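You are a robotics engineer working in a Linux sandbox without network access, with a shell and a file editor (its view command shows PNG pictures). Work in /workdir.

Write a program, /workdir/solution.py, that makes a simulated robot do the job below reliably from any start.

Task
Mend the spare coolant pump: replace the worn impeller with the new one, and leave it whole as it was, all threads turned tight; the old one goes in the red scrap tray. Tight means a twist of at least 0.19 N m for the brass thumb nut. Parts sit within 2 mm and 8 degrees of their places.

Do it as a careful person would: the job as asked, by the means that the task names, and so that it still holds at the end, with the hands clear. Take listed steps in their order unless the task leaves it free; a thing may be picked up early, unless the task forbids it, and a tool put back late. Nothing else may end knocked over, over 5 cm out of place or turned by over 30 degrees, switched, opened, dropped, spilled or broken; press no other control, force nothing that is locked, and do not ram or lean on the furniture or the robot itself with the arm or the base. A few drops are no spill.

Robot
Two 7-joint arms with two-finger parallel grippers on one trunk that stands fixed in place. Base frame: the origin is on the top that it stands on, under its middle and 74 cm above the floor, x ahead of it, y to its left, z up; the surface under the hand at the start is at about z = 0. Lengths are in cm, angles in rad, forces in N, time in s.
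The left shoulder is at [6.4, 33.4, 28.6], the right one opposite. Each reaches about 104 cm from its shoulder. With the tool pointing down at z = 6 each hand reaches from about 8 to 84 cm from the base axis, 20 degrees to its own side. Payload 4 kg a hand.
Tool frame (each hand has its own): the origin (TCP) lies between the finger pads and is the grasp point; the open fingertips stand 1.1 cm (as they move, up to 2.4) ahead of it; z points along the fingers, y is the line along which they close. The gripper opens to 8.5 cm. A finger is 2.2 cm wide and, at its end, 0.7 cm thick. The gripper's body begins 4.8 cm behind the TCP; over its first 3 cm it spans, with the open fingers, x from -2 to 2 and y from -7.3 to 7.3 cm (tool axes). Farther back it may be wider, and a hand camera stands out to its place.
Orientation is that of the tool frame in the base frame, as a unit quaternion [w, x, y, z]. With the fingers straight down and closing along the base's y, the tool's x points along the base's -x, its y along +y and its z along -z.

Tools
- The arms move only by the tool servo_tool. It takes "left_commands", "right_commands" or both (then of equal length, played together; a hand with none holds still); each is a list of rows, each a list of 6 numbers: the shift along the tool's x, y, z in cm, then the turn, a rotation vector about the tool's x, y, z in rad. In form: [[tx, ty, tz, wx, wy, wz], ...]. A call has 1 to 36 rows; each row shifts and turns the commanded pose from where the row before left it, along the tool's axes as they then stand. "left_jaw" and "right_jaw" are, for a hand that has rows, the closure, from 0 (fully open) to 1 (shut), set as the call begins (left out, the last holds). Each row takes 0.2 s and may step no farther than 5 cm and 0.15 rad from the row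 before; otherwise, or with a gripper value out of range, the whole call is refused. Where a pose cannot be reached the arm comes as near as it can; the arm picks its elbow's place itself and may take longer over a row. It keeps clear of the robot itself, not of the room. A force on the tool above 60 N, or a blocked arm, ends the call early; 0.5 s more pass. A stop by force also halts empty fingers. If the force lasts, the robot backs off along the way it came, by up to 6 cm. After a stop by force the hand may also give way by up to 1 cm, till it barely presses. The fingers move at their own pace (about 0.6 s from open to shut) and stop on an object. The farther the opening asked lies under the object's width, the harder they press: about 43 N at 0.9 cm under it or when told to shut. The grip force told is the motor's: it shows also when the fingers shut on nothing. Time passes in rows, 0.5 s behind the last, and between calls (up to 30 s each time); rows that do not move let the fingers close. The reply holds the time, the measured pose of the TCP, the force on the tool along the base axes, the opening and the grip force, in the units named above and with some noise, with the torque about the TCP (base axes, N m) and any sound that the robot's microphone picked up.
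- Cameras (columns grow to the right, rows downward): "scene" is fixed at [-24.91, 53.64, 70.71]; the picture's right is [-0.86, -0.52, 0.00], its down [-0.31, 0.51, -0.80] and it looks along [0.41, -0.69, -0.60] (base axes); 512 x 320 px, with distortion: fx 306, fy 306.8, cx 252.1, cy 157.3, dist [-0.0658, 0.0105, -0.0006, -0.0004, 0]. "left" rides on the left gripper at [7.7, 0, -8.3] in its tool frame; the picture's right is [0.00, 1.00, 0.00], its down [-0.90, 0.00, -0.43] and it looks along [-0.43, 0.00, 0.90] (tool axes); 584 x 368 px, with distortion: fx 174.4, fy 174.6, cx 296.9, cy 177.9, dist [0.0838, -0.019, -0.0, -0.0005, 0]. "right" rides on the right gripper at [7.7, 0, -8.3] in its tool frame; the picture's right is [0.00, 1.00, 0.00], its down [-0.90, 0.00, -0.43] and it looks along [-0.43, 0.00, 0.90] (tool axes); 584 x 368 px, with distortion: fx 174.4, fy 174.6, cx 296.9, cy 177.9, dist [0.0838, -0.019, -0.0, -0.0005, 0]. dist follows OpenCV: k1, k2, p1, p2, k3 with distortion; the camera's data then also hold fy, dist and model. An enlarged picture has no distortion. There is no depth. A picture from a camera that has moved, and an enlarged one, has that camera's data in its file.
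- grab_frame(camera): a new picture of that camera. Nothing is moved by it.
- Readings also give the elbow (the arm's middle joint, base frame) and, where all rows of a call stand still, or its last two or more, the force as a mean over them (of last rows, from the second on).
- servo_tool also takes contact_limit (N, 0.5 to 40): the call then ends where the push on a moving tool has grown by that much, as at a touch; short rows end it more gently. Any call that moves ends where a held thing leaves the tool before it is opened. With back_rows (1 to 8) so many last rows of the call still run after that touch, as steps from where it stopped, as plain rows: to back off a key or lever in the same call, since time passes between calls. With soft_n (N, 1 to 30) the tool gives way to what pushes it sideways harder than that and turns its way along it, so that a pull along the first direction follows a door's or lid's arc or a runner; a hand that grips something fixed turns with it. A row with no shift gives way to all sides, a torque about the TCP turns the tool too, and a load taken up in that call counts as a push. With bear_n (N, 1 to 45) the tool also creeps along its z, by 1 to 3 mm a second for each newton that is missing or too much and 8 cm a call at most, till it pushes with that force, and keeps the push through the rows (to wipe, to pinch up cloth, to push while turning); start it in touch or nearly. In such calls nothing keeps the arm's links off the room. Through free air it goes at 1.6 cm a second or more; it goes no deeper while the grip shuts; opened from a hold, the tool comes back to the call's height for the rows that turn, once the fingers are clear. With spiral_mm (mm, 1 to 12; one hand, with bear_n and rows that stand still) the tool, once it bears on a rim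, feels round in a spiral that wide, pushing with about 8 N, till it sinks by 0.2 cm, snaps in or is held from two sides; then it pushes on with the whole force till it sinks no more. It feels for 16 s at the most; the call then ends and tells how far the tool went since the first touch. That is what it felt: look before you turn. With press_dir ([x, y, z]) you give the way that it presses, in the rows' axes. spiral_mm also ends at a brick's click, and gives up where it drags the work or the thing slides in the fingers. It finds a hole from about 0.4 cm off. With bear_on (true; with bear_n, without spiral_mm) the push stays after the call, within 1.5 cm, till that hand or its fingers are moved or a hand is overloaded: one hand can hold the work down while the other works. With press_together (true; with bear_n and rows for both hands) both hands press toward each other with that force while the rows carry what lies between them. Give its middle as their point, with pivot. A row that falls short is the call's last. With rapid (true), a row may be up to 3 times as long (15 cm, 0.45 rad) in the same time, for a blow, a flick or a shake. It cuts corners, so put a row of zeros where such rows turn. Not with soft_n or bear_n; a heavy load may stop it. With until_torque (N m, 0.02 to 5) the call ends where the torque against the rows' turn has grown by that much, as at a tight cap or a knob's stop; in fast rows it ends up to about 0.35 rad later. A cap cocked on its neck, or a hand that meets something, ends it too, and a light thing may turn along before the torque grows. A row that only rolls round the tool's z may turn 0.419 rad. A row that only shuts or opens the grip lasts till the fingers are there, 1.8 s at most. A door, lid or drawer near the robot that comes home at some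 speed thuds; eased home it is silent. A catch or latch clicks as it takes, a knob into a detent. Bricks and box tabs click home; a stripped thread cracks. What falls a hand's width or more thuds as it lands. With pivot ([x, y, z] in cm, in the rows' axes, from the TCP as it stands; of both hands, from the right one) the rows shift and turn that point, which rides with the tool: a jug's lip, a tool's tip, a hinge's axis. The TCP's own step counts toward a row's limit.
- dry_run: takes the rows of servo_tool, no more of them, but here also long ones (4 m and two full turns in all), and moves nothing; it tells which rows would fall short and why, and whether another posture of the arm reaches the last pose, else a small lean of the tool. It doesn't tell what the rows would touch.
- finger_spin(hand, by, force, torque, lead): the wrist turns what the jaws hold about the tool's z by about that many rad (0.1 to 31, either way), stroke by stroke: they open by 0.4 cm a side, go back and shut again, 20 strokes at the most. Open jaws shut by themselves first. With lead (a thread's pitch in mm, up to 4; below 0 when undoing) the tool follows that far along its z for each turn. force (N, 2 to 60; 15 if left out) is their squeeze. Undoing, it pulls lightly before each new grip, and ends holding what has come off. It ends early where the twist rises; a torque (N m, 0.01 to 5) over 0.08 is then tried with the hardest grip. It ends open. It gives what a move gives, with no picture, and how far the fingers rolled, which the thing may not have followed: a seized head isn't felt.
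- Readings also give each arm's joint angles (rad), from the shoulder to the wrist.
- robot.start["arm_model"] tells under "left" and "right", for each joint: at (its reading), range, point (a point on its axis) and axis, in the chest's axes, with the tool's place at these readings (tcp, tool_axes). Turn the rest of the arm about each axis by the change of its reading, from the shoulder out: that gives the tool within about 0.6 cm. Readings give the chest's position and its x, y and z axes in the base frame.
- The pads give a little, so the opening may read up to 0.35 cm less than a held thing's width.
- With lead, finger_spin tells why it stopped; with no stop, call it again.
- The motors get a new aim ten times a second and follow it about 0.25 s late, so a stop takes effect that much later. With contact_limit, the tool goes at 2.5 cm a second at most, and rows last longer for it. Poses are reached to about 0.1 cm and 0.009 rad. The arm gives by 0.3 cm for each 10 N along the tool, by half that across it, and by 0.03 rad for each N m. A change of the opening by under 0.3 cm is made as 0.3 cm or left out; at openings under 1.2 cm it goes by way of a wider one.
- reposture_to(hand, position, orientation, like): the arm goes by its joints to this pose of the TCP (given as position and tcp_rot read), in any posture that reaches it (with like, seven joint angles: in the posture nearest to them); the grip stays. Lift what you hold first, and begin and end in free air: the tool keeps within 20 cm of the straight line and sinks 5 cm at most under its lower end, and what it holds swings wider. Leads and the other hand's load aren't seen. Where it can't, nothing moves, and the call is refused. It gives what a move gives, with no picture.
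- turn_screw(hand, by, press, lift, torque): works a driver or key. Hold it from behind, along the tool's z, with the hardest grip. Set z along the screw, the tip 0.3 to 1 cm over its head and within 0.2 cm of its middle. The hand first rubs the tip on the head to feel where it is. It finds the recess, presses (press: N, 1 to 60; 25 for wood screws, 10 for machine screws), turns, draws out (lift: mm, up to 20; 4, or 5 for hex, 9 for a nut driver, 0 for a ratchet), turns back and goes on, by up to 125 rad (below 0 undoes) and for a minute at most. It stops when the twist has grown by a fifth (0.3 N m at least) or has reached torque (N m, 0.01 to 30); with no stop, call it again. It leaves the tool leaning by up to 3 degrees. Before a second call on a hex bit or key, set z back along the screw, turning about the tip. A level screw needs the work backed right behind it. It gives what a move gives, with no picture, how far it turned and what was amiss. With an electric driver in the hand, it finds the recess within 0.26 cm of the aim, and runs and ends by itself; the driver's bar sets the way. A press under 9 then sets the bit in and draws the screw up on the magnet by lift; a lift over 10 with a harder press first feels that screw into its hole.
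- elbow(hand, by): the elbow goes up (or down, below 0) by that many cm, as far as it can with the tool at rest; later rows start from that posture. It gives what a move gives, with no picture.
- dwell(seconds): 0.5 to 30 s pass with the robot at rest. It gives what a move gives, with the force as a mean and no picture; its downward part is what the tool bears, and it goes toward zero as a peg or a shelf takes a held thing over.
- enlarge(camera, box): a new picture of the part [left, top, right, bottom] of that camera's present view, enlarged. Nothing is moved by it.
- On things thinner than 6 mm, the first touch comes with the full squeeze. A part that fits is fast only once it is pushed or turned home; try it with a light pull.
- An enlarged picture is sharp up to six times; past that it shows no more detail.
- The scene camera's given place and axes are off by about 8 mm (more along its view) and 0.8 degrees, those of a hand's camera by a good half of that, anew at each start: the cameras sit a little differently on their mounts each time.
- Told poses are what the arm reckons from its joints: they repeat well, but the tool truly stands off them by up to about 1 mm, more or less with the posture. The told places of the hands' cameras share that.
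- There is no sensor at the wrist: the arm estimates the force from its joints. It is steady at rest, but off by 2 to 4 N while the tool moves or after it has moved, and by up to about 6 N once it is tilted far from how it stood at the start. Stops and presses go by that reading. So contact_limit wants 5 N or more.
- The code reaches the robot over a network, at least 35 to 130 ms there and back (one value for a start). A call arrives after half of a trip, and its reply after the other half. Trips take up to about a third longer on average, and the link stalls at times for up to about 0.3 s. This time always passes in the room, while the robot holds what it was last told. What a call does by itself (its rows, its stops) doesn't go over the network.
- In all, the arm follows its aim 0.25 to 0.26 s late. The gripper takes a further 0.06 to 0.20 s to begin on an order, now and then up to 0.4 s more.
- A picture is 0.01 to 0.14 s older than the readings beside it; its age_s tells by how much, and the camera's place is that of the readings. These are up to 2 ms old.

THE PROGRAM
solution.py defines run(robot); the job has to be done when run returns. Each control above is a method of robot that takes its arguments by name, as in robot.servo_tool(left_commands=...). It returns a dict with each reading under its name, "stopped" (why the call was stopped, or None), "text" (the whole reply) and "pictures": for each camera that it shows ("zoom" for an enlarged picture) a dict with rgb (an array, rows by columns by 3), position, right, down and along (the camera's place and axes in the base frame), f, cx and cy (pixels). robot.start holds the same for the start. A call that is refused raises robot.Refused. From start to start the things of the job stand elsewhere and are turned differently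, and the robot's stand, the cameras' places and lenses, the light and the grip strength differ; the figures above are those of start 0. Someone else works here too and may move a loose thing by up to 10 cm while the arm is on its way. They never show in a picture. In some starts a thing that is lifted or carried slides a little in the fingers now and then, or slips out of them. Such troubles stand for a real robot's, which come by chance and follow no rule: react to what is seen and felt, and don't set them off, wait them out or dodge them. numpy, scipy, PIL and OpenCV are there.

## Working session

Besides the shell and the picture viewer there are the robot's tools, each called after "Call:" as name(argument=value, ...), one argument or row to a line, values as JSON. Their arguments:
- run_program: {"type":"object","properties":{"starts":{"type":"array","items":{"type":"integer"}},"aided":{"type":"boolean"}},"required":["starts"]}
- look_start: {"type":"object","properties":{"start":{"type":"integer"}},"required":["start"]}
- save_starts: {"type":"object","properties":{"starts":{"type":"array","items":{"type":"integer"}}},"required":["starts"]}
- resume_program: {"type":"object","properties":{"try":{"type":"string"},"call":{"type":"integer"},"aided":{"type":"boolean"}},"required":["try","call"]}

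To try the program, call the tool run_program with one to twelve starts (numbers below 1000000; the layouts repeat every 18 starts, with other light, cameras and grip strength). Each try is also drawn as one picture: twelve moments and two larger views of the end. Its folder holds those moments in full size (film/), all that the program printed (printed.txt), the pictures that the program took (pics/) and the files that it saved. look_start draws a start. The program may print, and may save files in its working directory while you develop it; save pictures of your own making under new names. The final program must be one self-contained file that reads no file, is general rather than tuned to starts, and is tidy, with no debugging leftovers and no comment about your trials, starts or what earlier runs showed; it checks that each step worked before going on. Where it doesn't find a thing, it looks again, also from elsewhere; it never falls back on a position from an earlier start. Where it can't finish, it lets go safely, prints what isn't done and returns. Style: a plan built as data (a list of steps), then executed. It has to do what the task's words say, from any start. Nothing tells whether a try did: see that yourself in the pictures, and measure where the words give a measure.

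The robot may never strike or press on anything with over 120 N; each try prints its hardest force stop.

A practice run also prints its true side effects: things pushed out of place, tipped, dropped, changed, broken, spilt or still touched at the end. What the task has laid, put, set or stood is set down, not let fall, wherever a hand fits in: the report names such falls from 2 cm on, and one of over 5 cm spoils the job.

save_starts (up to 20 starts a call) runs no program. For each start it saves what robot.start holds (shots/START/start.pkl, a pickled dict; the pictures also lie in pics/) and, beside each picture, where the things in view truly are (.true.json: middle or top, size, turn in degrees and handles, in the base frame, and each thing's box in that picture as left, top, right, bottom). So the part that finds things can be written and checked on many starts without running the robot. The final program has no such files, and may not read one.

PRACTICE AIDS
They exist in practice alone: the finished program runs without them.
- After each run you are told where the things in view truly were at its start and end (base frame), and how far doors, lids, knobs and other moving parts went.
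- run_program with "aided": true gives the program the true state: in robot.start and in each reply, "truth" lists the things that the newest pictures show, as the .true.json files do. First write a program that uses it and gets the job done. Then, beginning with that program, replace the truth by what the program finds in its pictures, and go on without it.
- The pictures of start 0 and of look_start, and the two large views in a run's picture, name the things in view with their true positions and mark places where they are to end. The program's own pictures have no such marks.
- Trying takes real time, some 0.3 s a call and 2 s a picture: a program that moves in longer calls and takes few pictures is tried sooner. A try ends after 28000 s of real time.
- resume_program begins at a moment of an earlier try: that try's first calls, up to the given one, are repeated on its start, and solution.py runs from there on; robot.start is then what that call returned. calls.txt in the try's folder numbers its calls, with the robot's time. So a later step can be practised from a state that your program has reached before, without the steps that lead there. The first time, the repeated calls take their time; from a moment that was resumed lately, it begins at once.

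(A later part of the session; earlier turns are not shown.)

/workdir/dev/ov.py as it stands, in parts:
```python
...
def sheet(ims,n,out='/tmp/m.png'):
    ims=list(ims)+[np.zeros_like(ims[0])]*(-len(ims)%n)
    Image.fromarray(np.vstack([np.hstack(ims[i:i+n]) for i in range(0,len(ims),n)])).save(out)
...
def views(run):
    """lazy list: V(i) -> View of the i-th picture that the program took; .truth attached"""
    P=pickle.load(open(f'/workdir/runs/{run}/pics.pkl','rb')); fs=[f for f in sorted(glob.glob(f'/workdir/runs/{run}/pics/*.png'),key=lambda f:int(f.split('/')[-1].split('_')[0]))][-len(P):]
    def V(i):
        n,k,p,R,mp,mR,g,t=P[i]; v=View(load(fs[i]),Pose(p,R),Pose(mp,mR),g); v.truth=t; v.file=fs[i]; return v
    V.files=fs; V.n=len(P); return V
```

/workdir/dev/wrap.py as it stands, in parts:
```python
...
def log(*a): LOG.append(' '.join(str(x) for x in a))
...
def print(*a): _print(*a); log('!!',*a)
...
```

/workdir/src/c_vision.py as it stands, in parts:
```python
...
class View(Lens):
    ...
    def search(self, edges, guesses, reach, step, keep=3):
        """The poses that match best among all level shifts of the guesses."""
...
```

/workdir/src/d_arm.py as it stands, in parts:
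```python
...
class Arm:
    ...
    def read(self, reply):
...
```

```bash
cd /workdir && cat src/g_job.py src/h_plan.py
```

```text
# --------------------------------------------------------------------------------------- job

TOUCH, PRESS, TIGHT = 8, 20, 0.27


class Job(Workplace):
    """The steps of the repair. Each can be begun again after it has raised Trouble."""

    def survey(self):
        self.pump = self.look_for("pump", self.detect_pump)
        self.arm, self.other = sorted(
            self.arms, key=lambda arm: abs(length((arm.shoulder - self.pump.p)[:2]) - 50))
        self.other.stand_clear(self.pump.p)
        self.tray = self.look_for("scrap tray", self.detect_tray)
        self.find(self.parts["new impeller"])
        self.bench.covered[:] = False
        self.glance()
        self.strangers = self.bench.strangers(self.things())
        self.calibrate()
        for part in self.parts.values():
            if part.lost:
                part.pose, part.lost = self.seat(part), False

    def on_seat(self, part):
        return not part.lost and length(part.pose.p - self.seat(part).p) < 0.8

    def make_way(self, place):
        """Turn the idle arm's shoulder out of the way of work close to it."""
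        other = self.other
        if length((place - other.shoulder)[:2]) < 18.5 and abs(other.facing_for(place) - other.facing) > 0.3:
            self.stand_back()
            other.stand_clear(place)

    def grips(self, part, leans):
        """Grips of a part, the best first; one of the cover has to suit its seat as well."""
        options = []
        for grip in [part.grip(yaw, lean) for yaw in YAWS for lean in leans]:
            cost = 0.3 * abs(grip.yaw) + 3 * (np.pi - grip.tilt)
            if part.name == "cover":
                seated = self.seat(part) * part.pose.inverse() * grip
                cost += 0.5 * abs(seated.yaw) + 10 * (self.room([seated], part.opening, self.pump) < 2)
            options.append((grip, cost))
        return self.ranked(options, part.opening, part)

    def approach(self, part, leans):
        """Hover over a part, following it if it has been moved; returns the pose for the grip."""
        for _ in range(6):
            self.find(part)
            self.make_way(part.pose.p)
            grip = self.go_above(self.grips(part, leans), HOVER, part.opening)
            if self.on_seat(part):
                return grip
            seen = self.inspect(part, part.pose)
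            part.lost = not seen
            if seen:
                shift, part.pose = seen.p - part.pose.p, seen
                if length(shift) < 0.25:
                    return grip.shifted(shift)
        raise Trouble(f"the {part.name} is not where it was seen")

    def lower_round(self, part, grip):
        """Bring the open fingers down on both sides of a part."""
        self.move(grip.shifted((part.height - part.hold + 0.5) * UP))
        if self.move(grip, step=0.4, contact_limit=TOUCH) or length(self.arm.pose.p - grip.p) > 0.35:
            raise Trouble(f"the fingers did not get down round the {part.name}")

    def check_grip(self, part):
        if abs(self.arm.gap - part.width) > 0.35:
            raise Trouble(f"the fingers did not close on the {part.name}")

    def take(self, part, leans=(0,)):
        self.lower_round(part, self.approach(part, leans))
        self.arm.set_gap(0)
        self.check_grip(part)
        self.load, self.held = part, self.arm.pose.inverse() * part.pose
        rise = part.entry + 0.8 - part.pose.p[2] if self.on_seat(part) else 1.0
        self.move(self.arm.pose.shifted(rise * UP), step=0.4)

    def let_go(self):
        part, self.load = self.load, None
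        part.pose = self.arm.pose * self.held
        self.arm.set_gap(part.opening)
        self.move(self.arm.pose.shifted(HOVER * UP), step=1.5)

    def set_down(self, goal, level):
        """Lower the load to the tool pose goal until it touches, let go and see where it lies."""
        part = self.load
        self.move(goal.shifted(1.5 * UP), contact_limit=TOUCH)
        self.move(goal.shifted(-0.8 * UP), step=0.2, contact_limit=TOUCH)
        self.let_go()
        seen = self.inspect(part, upright(part.pose.at_height(level).p, part.pose.yaw), 1.5, 0.3)
        part.pose, part.lost = seen or part.pose, not seen

    def lay_aside(self):
        part, cover = self.load, self.parts["cover"]
        for _ in range(4):
            kept = self.free_spots(cover)[:1] if part is not cover and self.on_seat(cover) else []
            spots = self.free_spots(part, [s for pose, _ in kept for s in part_solids(cover, pose)])
            turns = (0, np.pi) if part is cover else YAWS[::2]
            options = [(pose.swung(a) * self.held.inverse(), cost) for pose, cost in spots[:30] for a in turns]
            options = [(pose, cost + 0.4 * abs(pose.yaw)) for pose, cost in options]
            goal = self.go_above(self.ranked(options, part.opening), 12)
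            self.glance()
            footprint = level_distances(self.bench.cells, part_solids(part, goal * self.held)).min(-1) < 1.2
            if (self.bench.covered & footprint).sum() < 4:
                self.move(goal.shifted(HOVER * UP))
                self.set_down(goal, 0)
                return
        raise Trouble(f"there is no free place for the {part.name}")

    def remove(self, part):
        self.find(part)
        if part.pose.p[2] > 5:
            self.take(part)
            self.lay_aside()
            self.find(part)

    def in_tray(self, part):
        return not part.lost and (np.abs(self.tray.inverse()(part.pose.p)) < TRAY_HALF + [-2, -2, 1]).all()

    def scrap(self, part):
        self.take(part)
        for _ in range(4):
            options = []
            for spot in box((-3, 0, 3), (-1.5, 0, 1.5), (TRAY_FLOOR,)):
                for yaw in YAWS[::2]:
                    for lean in (0, 0.15, 0.3, 0.45):
                        axes = tool_axes(yaw, lean)
                        place = self.tray(spot) + part.radius * np.sin(lean) * UP - axes @ self.held.p
                        options.append((Pose(place, axes), 6 * lean + 0.15 * length(spot) + 0.2 * abs(yaw)))
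            goal = self.go_above(self.ranked(options, part.opening), 15)
            before = self.tray
            self.tray = self.detect_tray(self.glance()) or self.look_for("scrap tray", self.detect_tray)
            if length(self.tray.p - before.p) < 0.8 and abs(wrap(self.tray.yaw - before.yaw, np.pi)) < 0.1:
                break
        self.set_down(self.go_above([goal], HOVER + 1), TRAY_FLOOR)
        self.tray = self.look_for("scrap tray", self.detect_tray, self.arm.pose.p)
        self.find(part)
        if not self.in_tray(part):
            raise Trouble(f"the {part.name} is not in the tray")

    def wrist_room(self, nut):
        """The lean and the longest run of yaws at which the hand has room round a nut's stud."""
        place = self.seat(nut).p
        yaws = bearing(place - self.arm.shoulder) + np.arange(-150, 151, 10) * DEG
        for lean in (0, 0.17, 0.3):
            runs = [[]]
            for yaw in yaws:
                if self.room([nut.grip(yaw, lean, place)], nut.opening, self.pump) > 1.2:
                    runs[-1].append(yaw)
                else:
                    runs.append([])
            run = max(runs, key=len)
            if len(run) > 7:
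                return lean, sorted(sorted(run, key=lambda yaw: abs(yaw - yaws.mean()))[:24])
        raise OutOfReach(f"there is no room to turn the {nut.name}")

    def stroke_ends(self, nut, yaws):
        """How far the hand, where it is, can swing clockwise and counterclockwise round a nut."""
        swings = np.array(yaws) - np.mean(yaws) - wrap(self.arm.pose.yaw - np.mean(yaws))
        ends = []
        for way in (np.r_[0, swings[swings < 0][::-1]], np.r_[0, swings[swings > 0]]):
            count = min(self.arm.can_follow([self.arm.pose.swung(a, self.seat(nut).p).shifted(z * UP)
                                             for a in way]) for z in (0, 7))
            ends.append(way[-1] if count == len(way) else way[max(count - 2, 0)])
        if ends[1] - ends[0] < 0.6:
            raise OutOfReach(f"there is no room to turn the {nut.name}")
        return ends

    def swing(self, nut, grip, start, end, shut, pace=0.25, pull=0.0, **options):
        """Swing round a nut, open or turning it; grip is the pose at no swing, on the tight nut.

        Returns the angle that was reached and whether the twist stopped the hand.
        """
        seat = self.seat(nut).p

        def rise(angle):
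            lead = shut * PITCH * (angle - start) / (2 * np.pi)
            return np.clip(nut.pose.p[2] - seat[2] + lead, 0, THREAD_TURNS * PITCH)

        poses, pace = [], pace if grip.tilt > 3.1 else min(pace, 0.14)
        for share in np.linspace(0, 1, int(abs(end - start) / pace) + 2)[1:]:
            angle = start + share * (end - start)
            poses.append(grip.swung(angle, seat).shifted((rise(angle) + share * pull) * UP))
        stopped = self.move(*poses, twist=0.4, gap=0 if shut else nut.opening, wait=2, rapid=True,
                            **options)
        middle = (start + end) / 2
        reached = middle + wrap(self.arm.pose.yaw - grip.yaw - middle)
        nut.pose = nut.pose.at_height(seat[2] + rise(reached))
        if shut:
            self.check_grip(nut)
        if stopped and "torque" not in stopped:
            raise Trouble(f"the hand was stopped while turning the {nut.name}")
        return reached, bool(stopped)

    def reach_nut(self, nut):
        """Put the open fingers round a nut on its stud; returns the grip and the stroke's ends."""
        self.make_way(nut.pose.p)
        lean, yaws = self.wrist_room(nut)
        options = [(nut.grip(yaw, lean), 0.3 * abs(wrap(yaw))) for yaw in yaws[3:-1]]
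        grip = self.go_above(self.ranked(options, nut.opening, nut), HOVER, nut.opening)
        self.lower_round(nut, grip)
        return grip.shifted(self.seat(nut).p - nut.pose.p), *self.stroke_ends(nut, yaws)

    def unscrew(self, nut):
        self.find(nut)
        if not self.on_seat(nut):
            return self.remove(nut)
        grip, low, high = self.reach_nut(nut)
        left = 2 * np.pi * (THREAD_TURNS + 0.2 - (nut.pose.p[2] - NUT_SEAT) / PITCH)
        angle = 0
        while left > -2 * np.pi * THREAD_TURNS:
            left -= high - low
            self.swing(nut, grip, angle, low, shut=False)
            angle, _ = self.swing(nut, grip, low, high, shut=True, pull=0.3 * (left < 0))
            if left < 0 and self.comes_off(nut, grip):
                self.lay_aside()
                return self.find(nut)
        raise Trouble(f"the {nut.name} does not come off")

    def comes_off(self, nut, grip):
        """Pull lightly at the gripped nut, and lift it off if it is free."""
        start = self.arm.pose
        self.load, self.held = nut, grip.inverse() * self.seat(nut)
        self.move(start.shifted(0.8 * UP), step=0.12, contact_limit=TOUCH)
        if self.arm.pose.p[2] < start.p[2] + 0.4:
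            self.load = None
            self.move(start)
            return False
        self.move(start.shifted(2 * UP), step=0.4)
        return True

    def measure_load(self):
        """See exactly how the load sits in the fingers."""
        part = self.load
        view = self.arm.look_at(part.corners(self.arm.pose * self.held, 0.4))
        self.check_load()
        guess = self.arm.pose * self.held
        pose, support = view.locate(part.edges, [guess], 0.25, (0.2, 0.2, 0.04, 0.005, 0.005, 0.05))
        if support < 0.6:
            raise Trouble(f"the {part.name} has shifted in the fingers")
        self.held = self.arm.pose.inverse() * pose

    def insert(self, part, depth, yaws=YAWS):
        """Bring the load over its pin or studs and down until its underside is at depth."""
        self.make_way(self.seat(part).p)
        entry = self.seat(part).at_height(part.entry + 0.3)
        if part.period:
            turns = [0] if len(part.discs) > 1 else np.arange(4) * part.period
        else:
            turns = np.array(yaws) - (entry * self.held.inverse()).yaw
        options = [entry.swung(a) * self.held.inverse() for a in turns]
        options = [(pose, 0.3 * abs(pose.yaw)) for pose in options]
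        entry = self.go_above(self.ranked(options, part.opening, self.pump), 1.5) * self.held
        self.measure_load()
        above = entry * self.held.inverse()
        self.move(above)
        goal = above.shifted((depth - entry.p[2]) * UP)
        self.move(goal.shifted(-0.3 * UP), step=0.15, contact_limit=TOUCH)
        if self.arm.pose.p[2] > goal.p[2] + 0.25:
            self.move(wait=3, bear_n=12, spiral_mm=3, press_dir=(-UP @ self.arm.pose.R).tolist())
        if self.arm.pose.p[2] > goal.p[2] + 0.25:
            raise Trouble(f"the {part.name} does not go down")

    def fetch(self, part, lean=0.0):
        """Take a part; one that only a strongly leaning hand reaches is first laid nearer."""
        try:
            self.take(part, (lean,))
        except OutOfReach:
            self.take(part, np.arange(-60, 41, 10) * DEG)
            self.lay_aside()
            self.take(part, (lean,))

    def fit(self, part):
        self.find(part)
        if not self.on_seat(part):
            self.fetch(part)
            self.insert(part, part.seat_z)
            self.let_go()

    def press_home(self, part):
        """Push on a part with shut fingertips."""
        options = [(part.grip(yaw, 0, self.seat(part).p), 0.3 * abs(yaw)) for yaw in YAWS]
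        grip = self.go_above(self.ranked(options, 0, self.pump), HOVER, 0)
        top = grip.shifted((part.height - part.hold) * UP)
        self.move(top.shifted(0.8 * UP), wait=2)
        self.move(top.shifted(-1.0 * UP), step=0.1, contact_limit=PRESS + 5)
        proud = self.arm.pose.p[2] - top.p[2]
        self.move(grip.shifted(HOVER * UP))
        if abs(proud) > 0.25:
            raise Trouble(f"the {part.name} is not home")

    def screw_on(self, nut):
        self.find(nut)
        if not self.on_seat(nut):
            lean, yaws = self.wrist_room(nut)
            self.fetch(nut, lean)
            self.insert(nut, NUT_SEAT + THREAD_TURNS * PITCH, yaws[3:-1])
            self.let_go()
            nut.pose = self.seat(nut).shifted(THREAD_TURNS * PITCH * UP)
        grip, low, high = self.reach_nut(nut)
        angle, turned, tight = 0, 0, False
        while not tight:
            if turned > 2 * np.pi * (THREAD_TURNS + 3):
                raise Trouble(f"the {nut.name} does not get tight")
            self.swing(nut, grip, angle, high, shut=False)
            angle, snug = self.swing(nut, grip, high, low, shut=True, until_torque=TIGHT)
            turned += high - angle
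            if snug or turned > 2 * np.pi * (THREAD_TURNS + 0.3):
                start = min(high, max(angle, low + 1.3))
                angle, tight = self.tighten(nut, grip, angle, max(low, start - 1.3), start)
        self.arm.set_gap(nut.opening)
        self.move(self.arm.pose.shifted(HOVER * UP), step=1.5)

    def tighten(self, nut, grip, angle, low, high):
        """Turn on until the pads slip round the nut, then see that it resists with enough twist."""
        for limit in ({}, {"until_torque": TIGHT}):
            self.arm.set_gap(nut.opening)
            self.swing(nut, grip, angle, high, shut=False)
            angle, tight = self.swing(nut, grip, high, low, shut=True, pace=0.07, **limit)
        return angle, tight

    def check_pump(self):
        self.arm.set_gap(FULL_GAP)
        self.go_to_view(self.pump([0, 0, TRAVEL]))
        for name in ("near nut", "far nut", "cover"):
            part = self.parts[name]
            seen = self.inspect(part, self.seat(part), 0.5)
            if not seen or length(seen.p - self.seat(part).p) > 0.2:
                raise Trouble(f"the {name} is not on its seat")

    def stand_back(self):
        self.go_to_view(np.array([26.0, 0.0, 36.0]))

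    def recover(self):
        """Get the hand free and empty after a step has gone wrong."""
        if not self.load and self.arm.gap < 4:
            self.arm.set_gap(self.arm.gap + 1.3)
        self.move(self.arm.pose.shifted(5 * UP), step=0.5)
        if self.load:
            self.lay_aside()


# -------------------------------------------------------------------------------------- plan

ATTEMPTS = 5
PLAN = [
    ("find the pump, the tray and the new impeller", Job.survey),
    ("unscrew the near nut", Job.unscrew, "near nut"),
    ("unscrew the far nut", Job.unscrew, "far nut"),
    ("lift off the cover", Job.remove, "cover"),
    ("pull off the shaft cap", Job.remove, "cap"),
    ("put the worn impeller in the scrap tray", Job.scrap, "worn impeller"),
    ("fit the new impeller", Job.fit, "new impeller"),
    ("put on the shaft cap", Job.fit, "cap"),
    ("press the shaft cap home", Job.press_home, "cap"),
    ("put on the cover", Job.fit, "cover"),
    ("screw the far nut tight", Job.screw_on, "far nut"),
    ("screw the near nut tight", Job.screw_on, "near nut"),
    ("check the closed pump", Job.check_pump),
    ("take the hand clear", Job.stand_back),
]


def carry_out(job, title, action, *names):
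    """Try one step until it has worked; returns whether it has."""
    for _ in range(ATTEMPTS):
        try:
            action(job, *(job.parts[name] for name in names))
            return True
        except (Trouble, job.arm.robot.Refused) as trouble:
            print(f"{title}: {trouble}")
            with suppress(Trouble, job.arm.robot.Refused):
                job.recover()
    return False


def run(robot):
    job = Job(robot)
    for done, step in enumerate(PLAN):
        if not carry_out(job, *step):
            print("Not done: " + "; ".join(title for title, *_ in PLAN[done:]))
            return
    print("The pump is mended.")
```

```bash
cd /workdir; ls . dev runs; cat dev/build.py dev/wrap.py dev/ov.py dev/lg.sh dev/ed.py
```

```text
.:
dev
pics
runs
shots
solution.py
src
start0

dev:
build.py
cam.py
e1.py
e2.py
e3.py
e4.py
e5.py
e6.py
e7.py
e8.py
ed.py
lg.sh
lib0.py
mont.py
ov.py
p1.py
shape.py
start0.py
t_cal.py
wrap.py
x0.py
x1.py

runs:
002_start1
003_start3
004_start0
005_start0
006_start0
007_start12
008_start12
010_start30
011_start0
011_start8
012_start0
013_start0
014_start0
015_start0
015_start1
015_start12
015_start3
015_start7
015_start9
016_start0
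017_start0
018_start0
019_start0
020_start0
021_start0
022_start0
023_start0
024_start0
024_start12
024_start7
025_start0
025_start1
025_start12
025_start7
026_start0
027_start0
028_start1
028_start10
028_start11
028_start13
028_start16
028_start2
028_start3
028_start4
028_start5
028_start6
028_start8
028_start9
"""build.py final | dev [stop] | resume RUN STEP [stop] [prelude.py]"""
import sys,glob,base64,pickle,zlib
src=''.join(open(f).read() for f in sorted(glob.glob('/workdir/src/*.py')))
a=sys.argv[1:]
pre=''.join(open(x).read() for x in a if x.endswith('.py')); a=[x for x in a if not x.endswith('.py')]
if a[0]=='dev': src+=f'\nRESUME=None;STOP={a[1] if len(a)>1 else 99}\n'+open('/workdir/dev/wrap.py').read()+pre
if a[0]=='resume':
    b=open(glob.glob(f'/workdir/runs/{a[1]}/**/state{a[2]}.bin',recursive=True)[0],'rb').read()
    print('call',pickle.loads(zlib.decompress(b))['n'])
    src+=f'\nRESUME={base64.b64encode(b)!r};STOP={a[3] if len(a)>3 else 99}\n'+open('/workdir/dev/wrap.py').read()+pre
compile(src,'solution.py','exec'); open('/workdir/solution.py','w').write(src)

# ======== dev wrapper (not part of the final program)
import pickle, base64, zlib, traceback, time
np.set_printoptions(precision=2, suppress=True, linewidth=200)
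LOG=[]
def log(*a): LOG.append(' '.join(str(x) for x in a))
def ps(p): return 'None' if p is None else f'{p.p} y{p.yaw/DEG:.1f} t{min(p.tilt,np.pi-p.tilt)/DEG:.1f}'
class Shim:
    def __init__(s, robot, start, n=0):
        s._r=robot; s.start=start; s.Refused=robot.Refused; s.truth=[]; s.n=n; s.t=0; s.pics=[]; s.job=None
    def __getattr__(s,n):
        f=getattr(s._r,n)
        def g(**k):
            try: r=f(**k)
            except s.Refused as e:
                s.n+=1; log(f'  #{s.n} {n} REFUSED',str(e)[:200]); raise
            s.n+=1; s.t=r.get('clock',s.t); h=k.get('hand') or ('left' if 'left_commands' in k else 'right' if 'right_commands' in k else s.job.arm.hand)
            if r.get('truth'): s.truth=r['truth']
            if n=='dry_run':
                if 'fall short' in r['text']: log(f'  #{s.n} dry',len(k[h+'_commands']),r['text'][-170:])
            elif n in('enlarge','grab_frame'):
                A=s.job.arm; s.pics.append((s.n,n,A.pose.p,A.pose.R,A.mount.p,A.mount.R,A.gap,s.truth)); log(f'  #{s.n} {n} pic{len(s.pics)-1}')
            elif n!='dwell':
                w,x,y,z=r[h+'_tcp_rot']; P=Pose(r[h+'_position'],Rotation.from_quat([x,y,z,w]).as_matrix())
                ex=[l[:110] for l in r['text'].split('\n') if not l.startswith(('left','right','chest','clock'))]
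                log(f'  #{s.n} t{s.t} {n[:5]} {h[0]}',len(k.get(h+'_commands',[])),ps(P),'F',np.array(r[h+'_ft_force']),'g',r[h+'_finger_gap'],round(r[h+'_finger_force']),'e%.0f'%r[h+'_elbow'][2],ex or '')
            return r
        return g
TN={'near nut':'brass thumb nut','far nut':'brass thumb nut','cover':'pump cover','cap':'white shaft cap'}
def tr(job,name): return [(t.get('centre',t.get('top')),t['yaw'],t.get('tilt')) for t in job.arm.robot.truth if t['name']==TN.get(name,name)]
def after(cls,name,fn):
    f=getattr(cls,name)
    def g(s,*a,**k):
        r=f(s,*a,**k); fn(s,r,*a); return r
    setattr(cls,name,g)
after(View,'locate',lambda s,r,e,g,*a:log('    locate',getattr(e,'__name__','?'),ps(r[0]),'sup %.2f'%r[1],'d',r[0].p-g[0].p))
after(Workplace,'inspect',lambda s,r,p,*a:log('    inspect',p.name,ps(r),'true',tr(s,p.name)))
after(Job,'measure_load',lambda s,r:log('    held',ps(s.held),'true',tr(s,s.load.name)))
after(Workplace,'calibrate',lambda s,r:log('    calib',ps(s.pump),s.arm.mount.p,'true',tr(s,'cover'),'strangers',len(s.strangers)))
_print=print
def print(*a): _print(*a); log('!!',*a)
def freeze(job,k):
    R=job.arm.robot
    def enc(v):
        if isinstance(v,Pose): return ('Pose',v.p,v.R)
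        return v
    st={k_:v for k_,v in R.start.items() if k_!='pictures'}; st['pictures']={c:dict(p,rgb=np.zeros_like(p['rgb'])) for c,p in R.start['pictures'].items()}
    D=lambda o,skip:{a:enc(v) for a,v in vars(o).items() if a not in skip}
    return zlib.compress(pickle.dumps(dict(k=k,n=R.n,start=st,hand=job.arm.hand,arms=[D(a,('robot','picture')) for a in job.arms],bench=D(job.bench,('cells',)),
        parts={n:dict(pose=enc(p.pose),lost=p.lost) for n,p in job.parts.items()},job=D(job,('arms','arm','other','parts','bench','load','robot')))))
def run(robot):
    k0=0
    if RESUME:
        S=pickle.loads(zlib.decompress(base64.b64decode(RESUME))); R=Shim(robot,S['start'],S['n']); job=Job(R); k0=S['k']
        def put(o,d):
            for a,v in d.items(): setattr(o,a,Pose(*v[1:]) if isinstance(v,tuple) and v and isinstance(v[0],str) and v[0]=='Pose' else v)
        for a,d in zip(job.arms,S['arms']): put(a,d)
        job.arm,job.other=sorted(job.arms,key=lambda a:a.hand!=S['hand']); put(job.bench,S['bench']); put(job,S['job'])
        for n,d in S['parts'].items(): put(job.parts[n],d)
    else:
        R=Shim(robot,robot.start); job=Job(R)
    R.job=job
    try:
        if 'prelude' in globals(): prelude(job)
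        for k in range(k0,min(STOP,len(PLAN))):
            open(f'state{k}.bin','wb').write(freeze(job,k)); log(f'== step {k} {PLAN[k][0]} at call {R.n} t {R.t} cpu {time.process_time():.0f}')
            if not carry_out(job,*PLAN[k]): print('GAVE UP at',k); break
        else:
            open(f'state{STOP}.bin','wb').write(freeze(job,STOP)); print('done')
    except Exception: print(traceback.format_exc()[-600:])
    open('log.txt','w').write('\n'.join(LOG)+'\n'); pickle.dump(R.pics,open('pics.pkl','wb'))
import sys,glob; sys.path.insert(0,'/workdir/dev')
from cam import load
from PIL import Image
for f in sorted(glob.glob('/workdir/src/*.py')): exec(open(f).read())
np.set_printoptions(precision=3, suppress=True, linewidth=170)
Z=lambda r:sorted(glob.glob(f'/workdir/runs/{r}/pics/*zoom.png'))
def overlay(v,edges,pose,size=(560,400),txt='',pad=12):
    _,px,_=v.trace(edges,pose); lo=np.maximum(px.min(0)-pad,0); hi=np.minimum(px.max(0)+pad,v.size)
    s=min(np.array(size)/np.maximum(hi-lo,10)); c=(lo+hi)/2; M=np.array([[s,0,size[0]/2-s*c[0]],[0,s,size[1]/2-s*c[1]]])
    im=cv2.warpAffine(v.rgb,M,size,flags=cv2.INTER_CUBIC); im=(255*(im/255.)**.7).astype(np.uint8)
    for p,ok in zip(px@M[:,:2].T+M[:,2],v.shows(px)): cv2.circle(im,(int(round(p[0])),int(round(p[1]))),1,(255,0,0) if ok else (0,0,255),-1)
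    cv2.putText(im,txt,(3,14),0,.45,(0,255,255),1)
    return im
def sheet(ims,n,out='/tmp/m.png'):
    ims=list(ims)+[np.zeros_like(ims[0])]*(-len(ims)%n)
    Image.fromarray(np.vstack([np.hstack(ims[i:i+n]) for i in range(0,len(ims),n)])).save(out)
import pickle
def views(run):
    """lazy list: V(i) -> View of the i-th picture that the program took; .truth attached"""
    P=pickle.load(open(f'/workdir/runs/{run}/pics.pkl','rb')); fs=[f for f in sorted(glob.glob(f'/workdir/runs/{run}/pics/*.png'),key=lambda f:int(f.split('/')[-1].split('_')[0]))][-len(P):]
    def V(i):
        n,k,p,R,mp,mR,g,t=P[i]; v=View(load(fs[i]),Pose(p,R),Pose(mp,mR),g); v.truth=t; v.file=fs[i]; return v
    V.files=fs; V.n=len(P); return V
#!/bin/bash
# lg.sh RUN PATTERN before after
grep -v ' pic[0-9]*$' /workdir/runs/$1/log.txt | sed -E 's/stopped in row ([0-9]+) \((left|right) hand\): /S\1 /; s/the force on the tool changed.*/contact/; s/the torque grew.*/torque/; s/ +/ /g; s/servo //' | grep -m${5:-1} -B$3 -A$4 -- "$2" | cut -c1-${W:-190}
def sub(f,*pairs):
    p=f'/workdir/src/{f}'; s=open(p).read()
    for a,b in zip(pairs[::2],pairs[1::2]):
        assert a in s,(f,a); s=s.replace(a,b)
    open(p,'w').write(s)
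def cut(f,a,b,new):
    """replace from marker a up to (not including) marker b"""
    p=f'/workdir/src/{f}'; s=open(p).read(); i=s.index(a); j=s.index(b,i) if b else len(s)
    open(p,'w').write(s[:i]+new+s[j:])
```

```bash
cd /workdir && for r in runs/028_*; do echo "--- $r"; grep -n '^!!' $r/log.txt | cut -c1-160; done; ls runs/028_start8
```

```text
--- runs/028_start1
368:!! done
--- runs/028_start10
67:!! unscrew the near nut: the near nut slipped out of the fingers
213:!! put on the shaft cap: the cap slipped out of the fingers
338:!! put on the shaft cap: the cap is nowhere to be seen
472:!! put on the shaft cap: the cap is nowhere to be seen
591:!! put on the shaft cap: the cap is nowhere to be seen
716:!! put on the shaft cap: the cap is nowhere to be seen
718:!! GAVE UP at 7
--- runs/028_start11
137:!! pull off the shaft cap: the cap slipped out of the fingers
182:!! fit the new impeller: the new impeller slipped out of the fingers
359:!! done
--- runs/028_start13
509:!! done
--- runs/028_start16
208:!! put the worn impeller in the scrap tray: the arm finds no way there
266:!! put the worn impeller in the scrap tray: the arm finds no way there
322:!! put the worn impeller in the scrap tray: the arm finds no way there
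378:!! put the worn impeller in the scrap tray: the arm finds no way there
434:!! put the worn impeller in the scrap tray: the arm finds no way there
436:!! GAVE UP at 5
--- runs/028_start2
341:!! done
--- runs/028_start3
344:!! done
--- runs/028_start4
336:!! done
--- runs/028_start5
396:!! done
--- runs/028_start6
209:!! fit the new impeller: the arm finds no way there
229:!! fit the new impeller: the arm finds no way there
249:!! fit the new impeller: the arm finds no way there
269:!! fit the new impeller: the arm finds no way there
289:!! fit the new impeller: the arm finds no way there
301:!! GAVE UP at 6
--- runs/028_start8
151:!! put the worn impeller in the scrap tray: the worn impeller slipped out of the fingers
204:!! put the worn impeller in the scrap tray: the worn impeller is nowhere to be seen
260:!! put the worn impeller in the scrap tray: the worn impeller is nowhere to be seen
316:!! put the worn impeller in the scrap tray: the worn impeller is nowhere to be seen
375:!! put the worn impeller in the scrap tray: the worn impeller is nowhere to be seen
377:!! GAVE UP at 5
--- runs/028_start9
359:!! done
calls.txt
film
film.png
log.txt
pics
pics.pkl
printed.txt
solution.py
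state0.bin
state1.bin
state2.bin
state3.bin
state4.bin
state5.bin
```

```bash
cd /workdir && W=230 dev/lg.sh 028_start8 '== step 5' 0 24; echo; W=230 dev/lg.sh 028_start16 '== step 5' 8 14
```

```text
== step 5 put the worn impeller in the scrap tray at call 155 t 317.2 cpu 10
 #157 t320.5 l 12 [11.29 -9.96 17.33] y0.2 t0.2 F [-0.6 -1.5 -0.2] g 3.52 0 e66 
 #158 t321.3 l 1 [ 11.19 -10.02 14.63] y0.1 t0.1 F [-1.9 1.3 -0.1] g 3.52 0 e66 
 #159 t322.6 l 4 [ 11.16 -10.01 13.3 ] y0.1 t0.1 F [0.5 0.2 1.1] g 3.52 0 e65 
 #160 t323.6 l 1 [ 11.14 -10.02 13.42] y0.1 t0.0 F [-0.7 0. 0.5] g 2.19 47 e65 
 #161 t326.4 l 11 [ 11.21 -10.01 17.78] y0.1 t0.0 F [-1. -0.7 -0.4] g 2.19 47 e67 
 #163 t327.7 l 11 [10.55 -2.05 21.07] y-18.6 t4.8 F [ 0.2 -0.4 0.5] g 0.0 35 e69 ['S4 the held thing left the tool; the commanded pose is now the measured one']
!! put the worn impeller in the scrap tray: the worn impeller slipped out of the fingers
 #164 t328.9 l 1 [10.56 -2.04 21.08] y-18.6 t4.9 F [-0.6 0.2 0.1] g 1.28 0 e69 
 #165 t331.6 l 11 [10.57 -2. 26.03] y-18.6 t4.8 F [ 0.5 -0.2 -0.5] g 1.28 0 e70 
 #167 t333.3 l 5 [10.26 -1.98 26.97] y-0.1 t0.2 F [-0.1 -0.1 0.2] g 1.28 0 e70 
 locate impeller_edges [ 7. -12.71 -0. ] y-86.1 t0.0 sup 0.31 d [ 0.95 -0.67 -0. ]
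 inspect worn impeller None true [([9.6, -8.6, 13.3], -79.0, 27)]
 locate impeller_edges [ 9.63 20.07 -0. ] y-68.7 t0.0 sup 0.06 d [ 1.73 2.01 -0. ]
 inspect worn impeller None true [([9.6, -8.6, 13.3], -79.0, 27)]
 #174 t341.6 l 19 [10.23 -1.89 26.98] y-120.1 t0.3 F [-0.1 -0.5 1.6] g 1.28 0 e70 
 locate impeller_edges [11.38 -7.94 0. ] y-74.1 t0.0 sup 0.30 d [-0.7 1.83 0. ]
 inspect worn impeller None true [([9.6, -8.6, 13.3], -79.0, 27)]
 #179 t348.0 l 19 [23.97 -3.98 41.92] y0.0 t0.0 F [ 0. -0.9 -0.3] g 1.28 0 e69 
 locate impeller_edges [ 4.35 -9.67 0. ] y-100.6 t0.0 sup 0.38 d [0.84 0.5 0. ]
 inspect worn impeller None true [([9.6, -8.6, 13.3], -79.0, 27)]
 locate impeller_edges [ 9.12 19.69 0. ] y-67.6 t0.0 sup 0.09 d [2.03 1.91 0. ]
 inspect worn impeller None true [([9.6, -8.6, 13.3], -79.0, 27)]
 #186 t354.0 l 7 [ 20.82 -17.64 35.9 ] y-0.1 t0.0 F [1.3 1.3 0.4] g 1.28 0 e65 
 locate impeller_edges [ 1.48 -4.03 0. ] y-93.8 t0.0 sup 0.33 d [-1.77 0.69 0. ]

 #155 t330.6 r 9 [18.07 28.5 14.63] y30.0 t0.2 F [0.8 0. 1.3] g 1.57 46 e43 ['head pan, tilt: [0.443, 1.201]']
 #157 t332.0 r 3 [18.01 28.54 6.63] y30.0 t0.2 F [0.4 0.3 1.2] g 1.57 46 e38 ['head pan, tilt: [0.443, 1.201]']
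 #158 t333.6 r 1 [18. 28.59 4.13] y30.0 t0.4 F [-0.1 -0.5 0.5] g 1.57 45 e37 ['head pan, tilt: [0.443, 1.201]']
 #159 t336.4 r 12 [17.98 28.62 2.63] y30.0 t0.4 F [0.4 0.1 2.2] g 1.57 46 e36 ['head pan, tilt: [0.443, 1.201]', 'S12 contact
 #160 t337.6 r 1 [17.98 28.62 2.63] y30.0 t0.3 F [0.4 0.1 1.4] g 2.93 0 e36 ['head pan, tilt: [0.443, 1.201]']
 #161 t338.8 r 3 [17.97 28.59 6.67] y30.0 t0.3 F [ 0.5 -1.3 0.4] g 2.93 0 e39 ['head pan, tilt: [0.443, 1.201]']
 locate cap_edges [17.92 28.59 0.01] y119.9 t0.1 sup 0.91 d [-0.01 0.04 0.01]
 inspect cap [17.92 28.59 0. ] y119.9 t0.0 true [([18.0, 28.6, 0.7], 120.0, 0)]
== step 5 put the worn impeller in the scrap tray at call 163 t 339.8 cpu 10
 #164 dry 8 right hand would fall short: row 1, 2, 3 (row 1: the arm would meet the other arm; short by 1.8 cm and 0.0 rad; another posture of the arm reaches the last pose)
 #165 dry 13 right hand would fall short: row 1 (row 1: the arm would meet the other arm; short by 1.8 cm and 0.0 rad; another posture of the arm reaches the last pose)
 #166 dry 13 uld fall short: row 1, 2, 3, 4, 5, 6, 7, 8, 9, 10 (row 1: the arm would meet the other arm; short by 1.8 cm and 0.0 rad; another posture of the arm reaches the last pose)
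 #167 dry 18 right hand would fall short: row 1 (row 1: the arm would meet the other arm; short by 1.8 cm and 0.0 rad; another posture of the arm reaches the last pose)
 #168 dry 23 right hand would fall short: row 1 (row 1: the arm would meet the other arm; short by 1.8 cm and 0.0 rad; another posture of the arm reaches the last pose)
 #169 dry 10 right hand would fall short: row 1, 2 (row 1: the arm would meet the other arm; short by 1.8 cm and 0.0 rad; another posture of the arm reaches the last pose)
 #170 dry 15 right hand would fall short: row 1 (row 1: the arm would meet the other arm; short by 1.8 cm and 0.0 rad; another posture of the arm reaches the last pose)
 #171 dry 15 d would fall short: row 1, 2, 3, 4, 5, 6, 7, 8, 9 (row 1: the arm would meet the other arm; short by 1.8 cm and 0.0 rad; another posture of the arm reaches the last pose)
 #172 dry 18 right hand would fall short: row 1 (row 1: the arm would meet the other arm; short by 1.8 cm and 0.0 rad; another posture of the arm reaches the last pose)
 #173 dry 25 right hand would fall short: row 1 (row 1: the arm would meet the other arm; short by 1.8 cm and 0.0 rad; another posture of the arm reaches the last pose)
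 #174 dry 8 right hand would fall short: row 1, 2, 3, 4, 5, 6 (row 1: the arm would meet the other arm; short by 1.8 cm and 0.0 rad; another posture of the arm reaches the last pose)
 #175 dry 11 right hand would fall short: row 1 (row 1: the arm would meet the other arm; short by 1.8 cm and 0.0 rad; another posture of the arm reaches the last pose)
 #176 dry 11 d would fall short: row 1, 2, 3, 4, 5, 6, 7, 8, 9 (row 1: the arm would meet the other arm; short by 1.8 cm and 0.0 rad; another posture of the arm reaches the last pose)
 #177 dry 18 right hand would fall short: row 1 (row 1: the arm would meet the other arm; short by 1.8 cm and 0.0 rad; another posture of the arm reaches the last pose)
```

```bash
cd /workdir && for r in 028_start10 028_start11 025_start0; do echo "--- $r"; W=170 dev/lg.sh $r 'slipped' 6 0 3 | sed "s/\['head pan[^]]*\]'\]\?//"; done
```

```text
--- 028_start10
 #69 t133.0 r 19 [13.88 9.22 15. ] y-170.7 t0.3 F [-0.4 2.7 2.2] g 2.48 48 e65 
 #70 t137.7 r 19 [13.75 9.15 14.92] y-40.9 t0.2 F [-1. 0.6 0.3] g 3.76 0 e66 
 #71 t142.6 r 19 [13.83 9.21 15.25] y-170.4 t0.0 F [-0.6 0.9 0.1] g 2.48 48 e65 
 #72 t144.5 r 7 [13.83 9.18 16.17] y-170.4 t0.1 F [-1.1 -0.2 -1.6] g 2.48 48 e66 
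 #73 t145.7 r 3 [13.79 9.27 17.33] y-170.5 t0.1 F [-0.7 0.6 -0.7] g 2.48 48 e66 
 #75 t150.8 r 30 [21.83 21.62 20.94] y57.9 t0.5 F [-0.3 -2. -0.4] g 0.0 34 e61 ['heard: thud', 'S21 the held thing left the tool; the commanded pose is now the measured o
!! unscrew the near nut: the near nut slipped out of the fingers
--
 inspect cap [25.44 7.49 0. ] y89.4 t0.0 true [([25.4, 7.5, 0.7], 90.0, 0)]
 #219 t401.6 r 1 [25.45 7.49 4.22] y-0.3 t0.3 F [-1.6 0.1 1.2] g 2.88 0 e61 
 #220 t403.0 r 4 [25.42 7.48 2.63] y0.2 t0.3 F [-1.7 0.3 0.8] g 2.88 0 e60 
 #221 t404.1 r 1 [25.42 7.48 2.64] y0.2 t0.3 F [-1.6 0.1 1.1] g 1.57 48 e60 
 #222 t405.2 r 3 [25.43 7.49 3.67] y0.2 t0.3 F [-0.8 1. -2. ] g 1.57 48 e61 
 #224 t408.1 r 12 [13.75 15.02 19.16] y-0.3 t0.2 F [-1.3 0.6 -0.5] g 0.0 38 e65 ['S12 the held thing left the tool; the commanded pose is now the measured one']
!! put on the shaft cap: the cap slipped out of the fingers
--- 028_start11
 #142 t314.9 r 1 [13.9 5.03 16.14] y-0.1 t0.1 F [ 0.4 1.7 -0.5] g 2.96 0 e68 
 #143 t316.2 r 4 [13.81 5.05 14.54] y-0.1 t0.2 F [-0.6 1. -0.9] g 2.96 0 e67 
 #144 t317.4 r 1 [13.81 5.05 14.56] y-0.1 t0.1 F [-0.7 0.7 -0.3] g 1.56 41 e67 
 #145 t318.9 r 5 [13.81 5.1 16.3 ] y-0.1 t0.1 F [ 0.6 2.3 -1.1] g 1.56 40 e68 , 'heard: pop']
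 #147 t321.8 r 9 [25.51 13.6 14.69] y-29.9 t0.3 F [ 1. -0.1 0.1] g 1.56 41 e63 
 #149 t322.9 r 3 [25.51 13.52 6.71] y-29.9 t0.6 F [-0.4 0.6 -0.7] g 0.0 34 e60 , 'heard: thud', 'S3 the held thing left the tool; the comm
!! pull off the shaft cap: the cap slipped out of the fingers
--
 inspect new impeller [20.81 19.94 0. ] y72.5 t0.0 true [([20.8, 19.9, 1.3], -108.0, 0)]
 #188 t363.9 r 1 [20.84 19.96 5.38] y-0.2 t0.3 F [ 0.6 0.5 -0.4] g 3.48 0 e56 
 #189 t365.3 r 4 [20.85 20. 3.98] y-0.2 t0.3 F [ 0. 1.1 -1.4] g 3.48 0 e55 
 #190 t366.2 r 1 [20.86 20. 3.97] y-0.3 t0.4 F [ 0.4 1.8 -1.3] g 2.2 40 e56 
 #191 t367.4 r 3 [20.82 19.99 5.07] y-0.3 t0.4 F [ 0. 0.9 -3.1] g 2.2 40 e56 
 #193 t369.5 r 11 [18.03 14.03 21.03] y6.8 t0.6 F [-0.4 2.7 -1.7] g 0.0 33 e65 , 'heard: thud', 'S8 the held thing left the tool; the comm
!! fit the new impeller: the new impeller slipped out of the fingers
--- 025_start0
 #307 t581.6 l 1 [22.51 0.02 4.11] y-0.0 t0.4 F [-1.5 0.1 -0.5] g 3.71 0 e64 
 #308 t582.4 l 1 [22.47 -0.14 4.26] y0.1 t0.2 F [-1.8 0.5 0.2] g 3.71 0 e64 
 #309 t583.8 l 4 [22.4 -0.04 2.73] y-0.0 t0.2 F [ 0. -0.8 0.6] g 3.71 0 e63 
 #310 t585.0 l 1 [22.41 -0.08 2.78] y0.1 t0.2 F [ 0. -0.6 0.2] g 2.5 43 e63 
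 #311 t586.2 l 3 [22.48 -0.09 3.75] y0.1 t0.2 F [-1.8 0. -1.2] g 2.5 43 e63 
 #313 t587.7 l 10 [22.55 0.04 15.78] y0.1 t0.1 F [-1.5 -0.1 -0.5] g 0.0 31 e68 ['S4 the held thing left the tool; the commanded pose is now the measured one']
!! screw the near nut tight: the near nut slipped out of the fingers
```

```bash
cd /workdir && cat > /tmp/a.py <<'E'
exec(open('/workdir/dev/ov.py').read())
import re
ims=[]
for run,pat in (('028_start8','worn impeller slipped'),('028_start10','cap slipped')):
    L=open(f'/workdir/runs/{run}/log.txt').read().split('\n'); i=[k for k,l in enumerate(L) if pat in l][0]
    ids=[int(re.search(r'pic(\d+)$',l).group(1)) for l in L[i:] if re.search(r'pic(\d+)$',l)][:6]
    V=views(run)
    for j in ids:
        v=V(j); im=cv2.resize(v.rgb,(500,315)); cv2.putText(im,f'{run} {j}',(3,14),0,.45,(0,255,255),1); ims.append(im)
    print([t for t in v.truth if t['name'] in('worn impeller','white shaft cap')])
sheet(ims,3)
E
python3 /tmp/a.py
```

```text
[{'name': 'white shaft cap', 'centre': [0.0, -21.0, 0.7], 'size': [1.6, 1.6, 1.4], 'yaw': -90.0, 'tilt': 0, 'foot_top_z': [0.0, 1.4]}, {'name': 'worn impeller', 'centre': [9.6, -8.6, 13.3], 'size': [5.6, 5.6, 2.6], 'yaw': -79.0, 'tilt': 27, 'foot_top_z': [10.4, 16.2]}]
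[{'name': 'white shaft cap', 'centre': [16.1, 14.8, 11.5], 'size': [1.6, 1.6, 1.4], 'yaw': 167.0, 'tilt': 100, 'foot_top_z': [10.3, 12.6]}, {'name': 'worn impeller', 'centre': [4.4, -15.6, 1.7], 'size': [5.6, 5.6, 2.6], 'yaw': 150.0, 'tilt': 0, 'foot_top_z': [0.4, 3.0]}]
```

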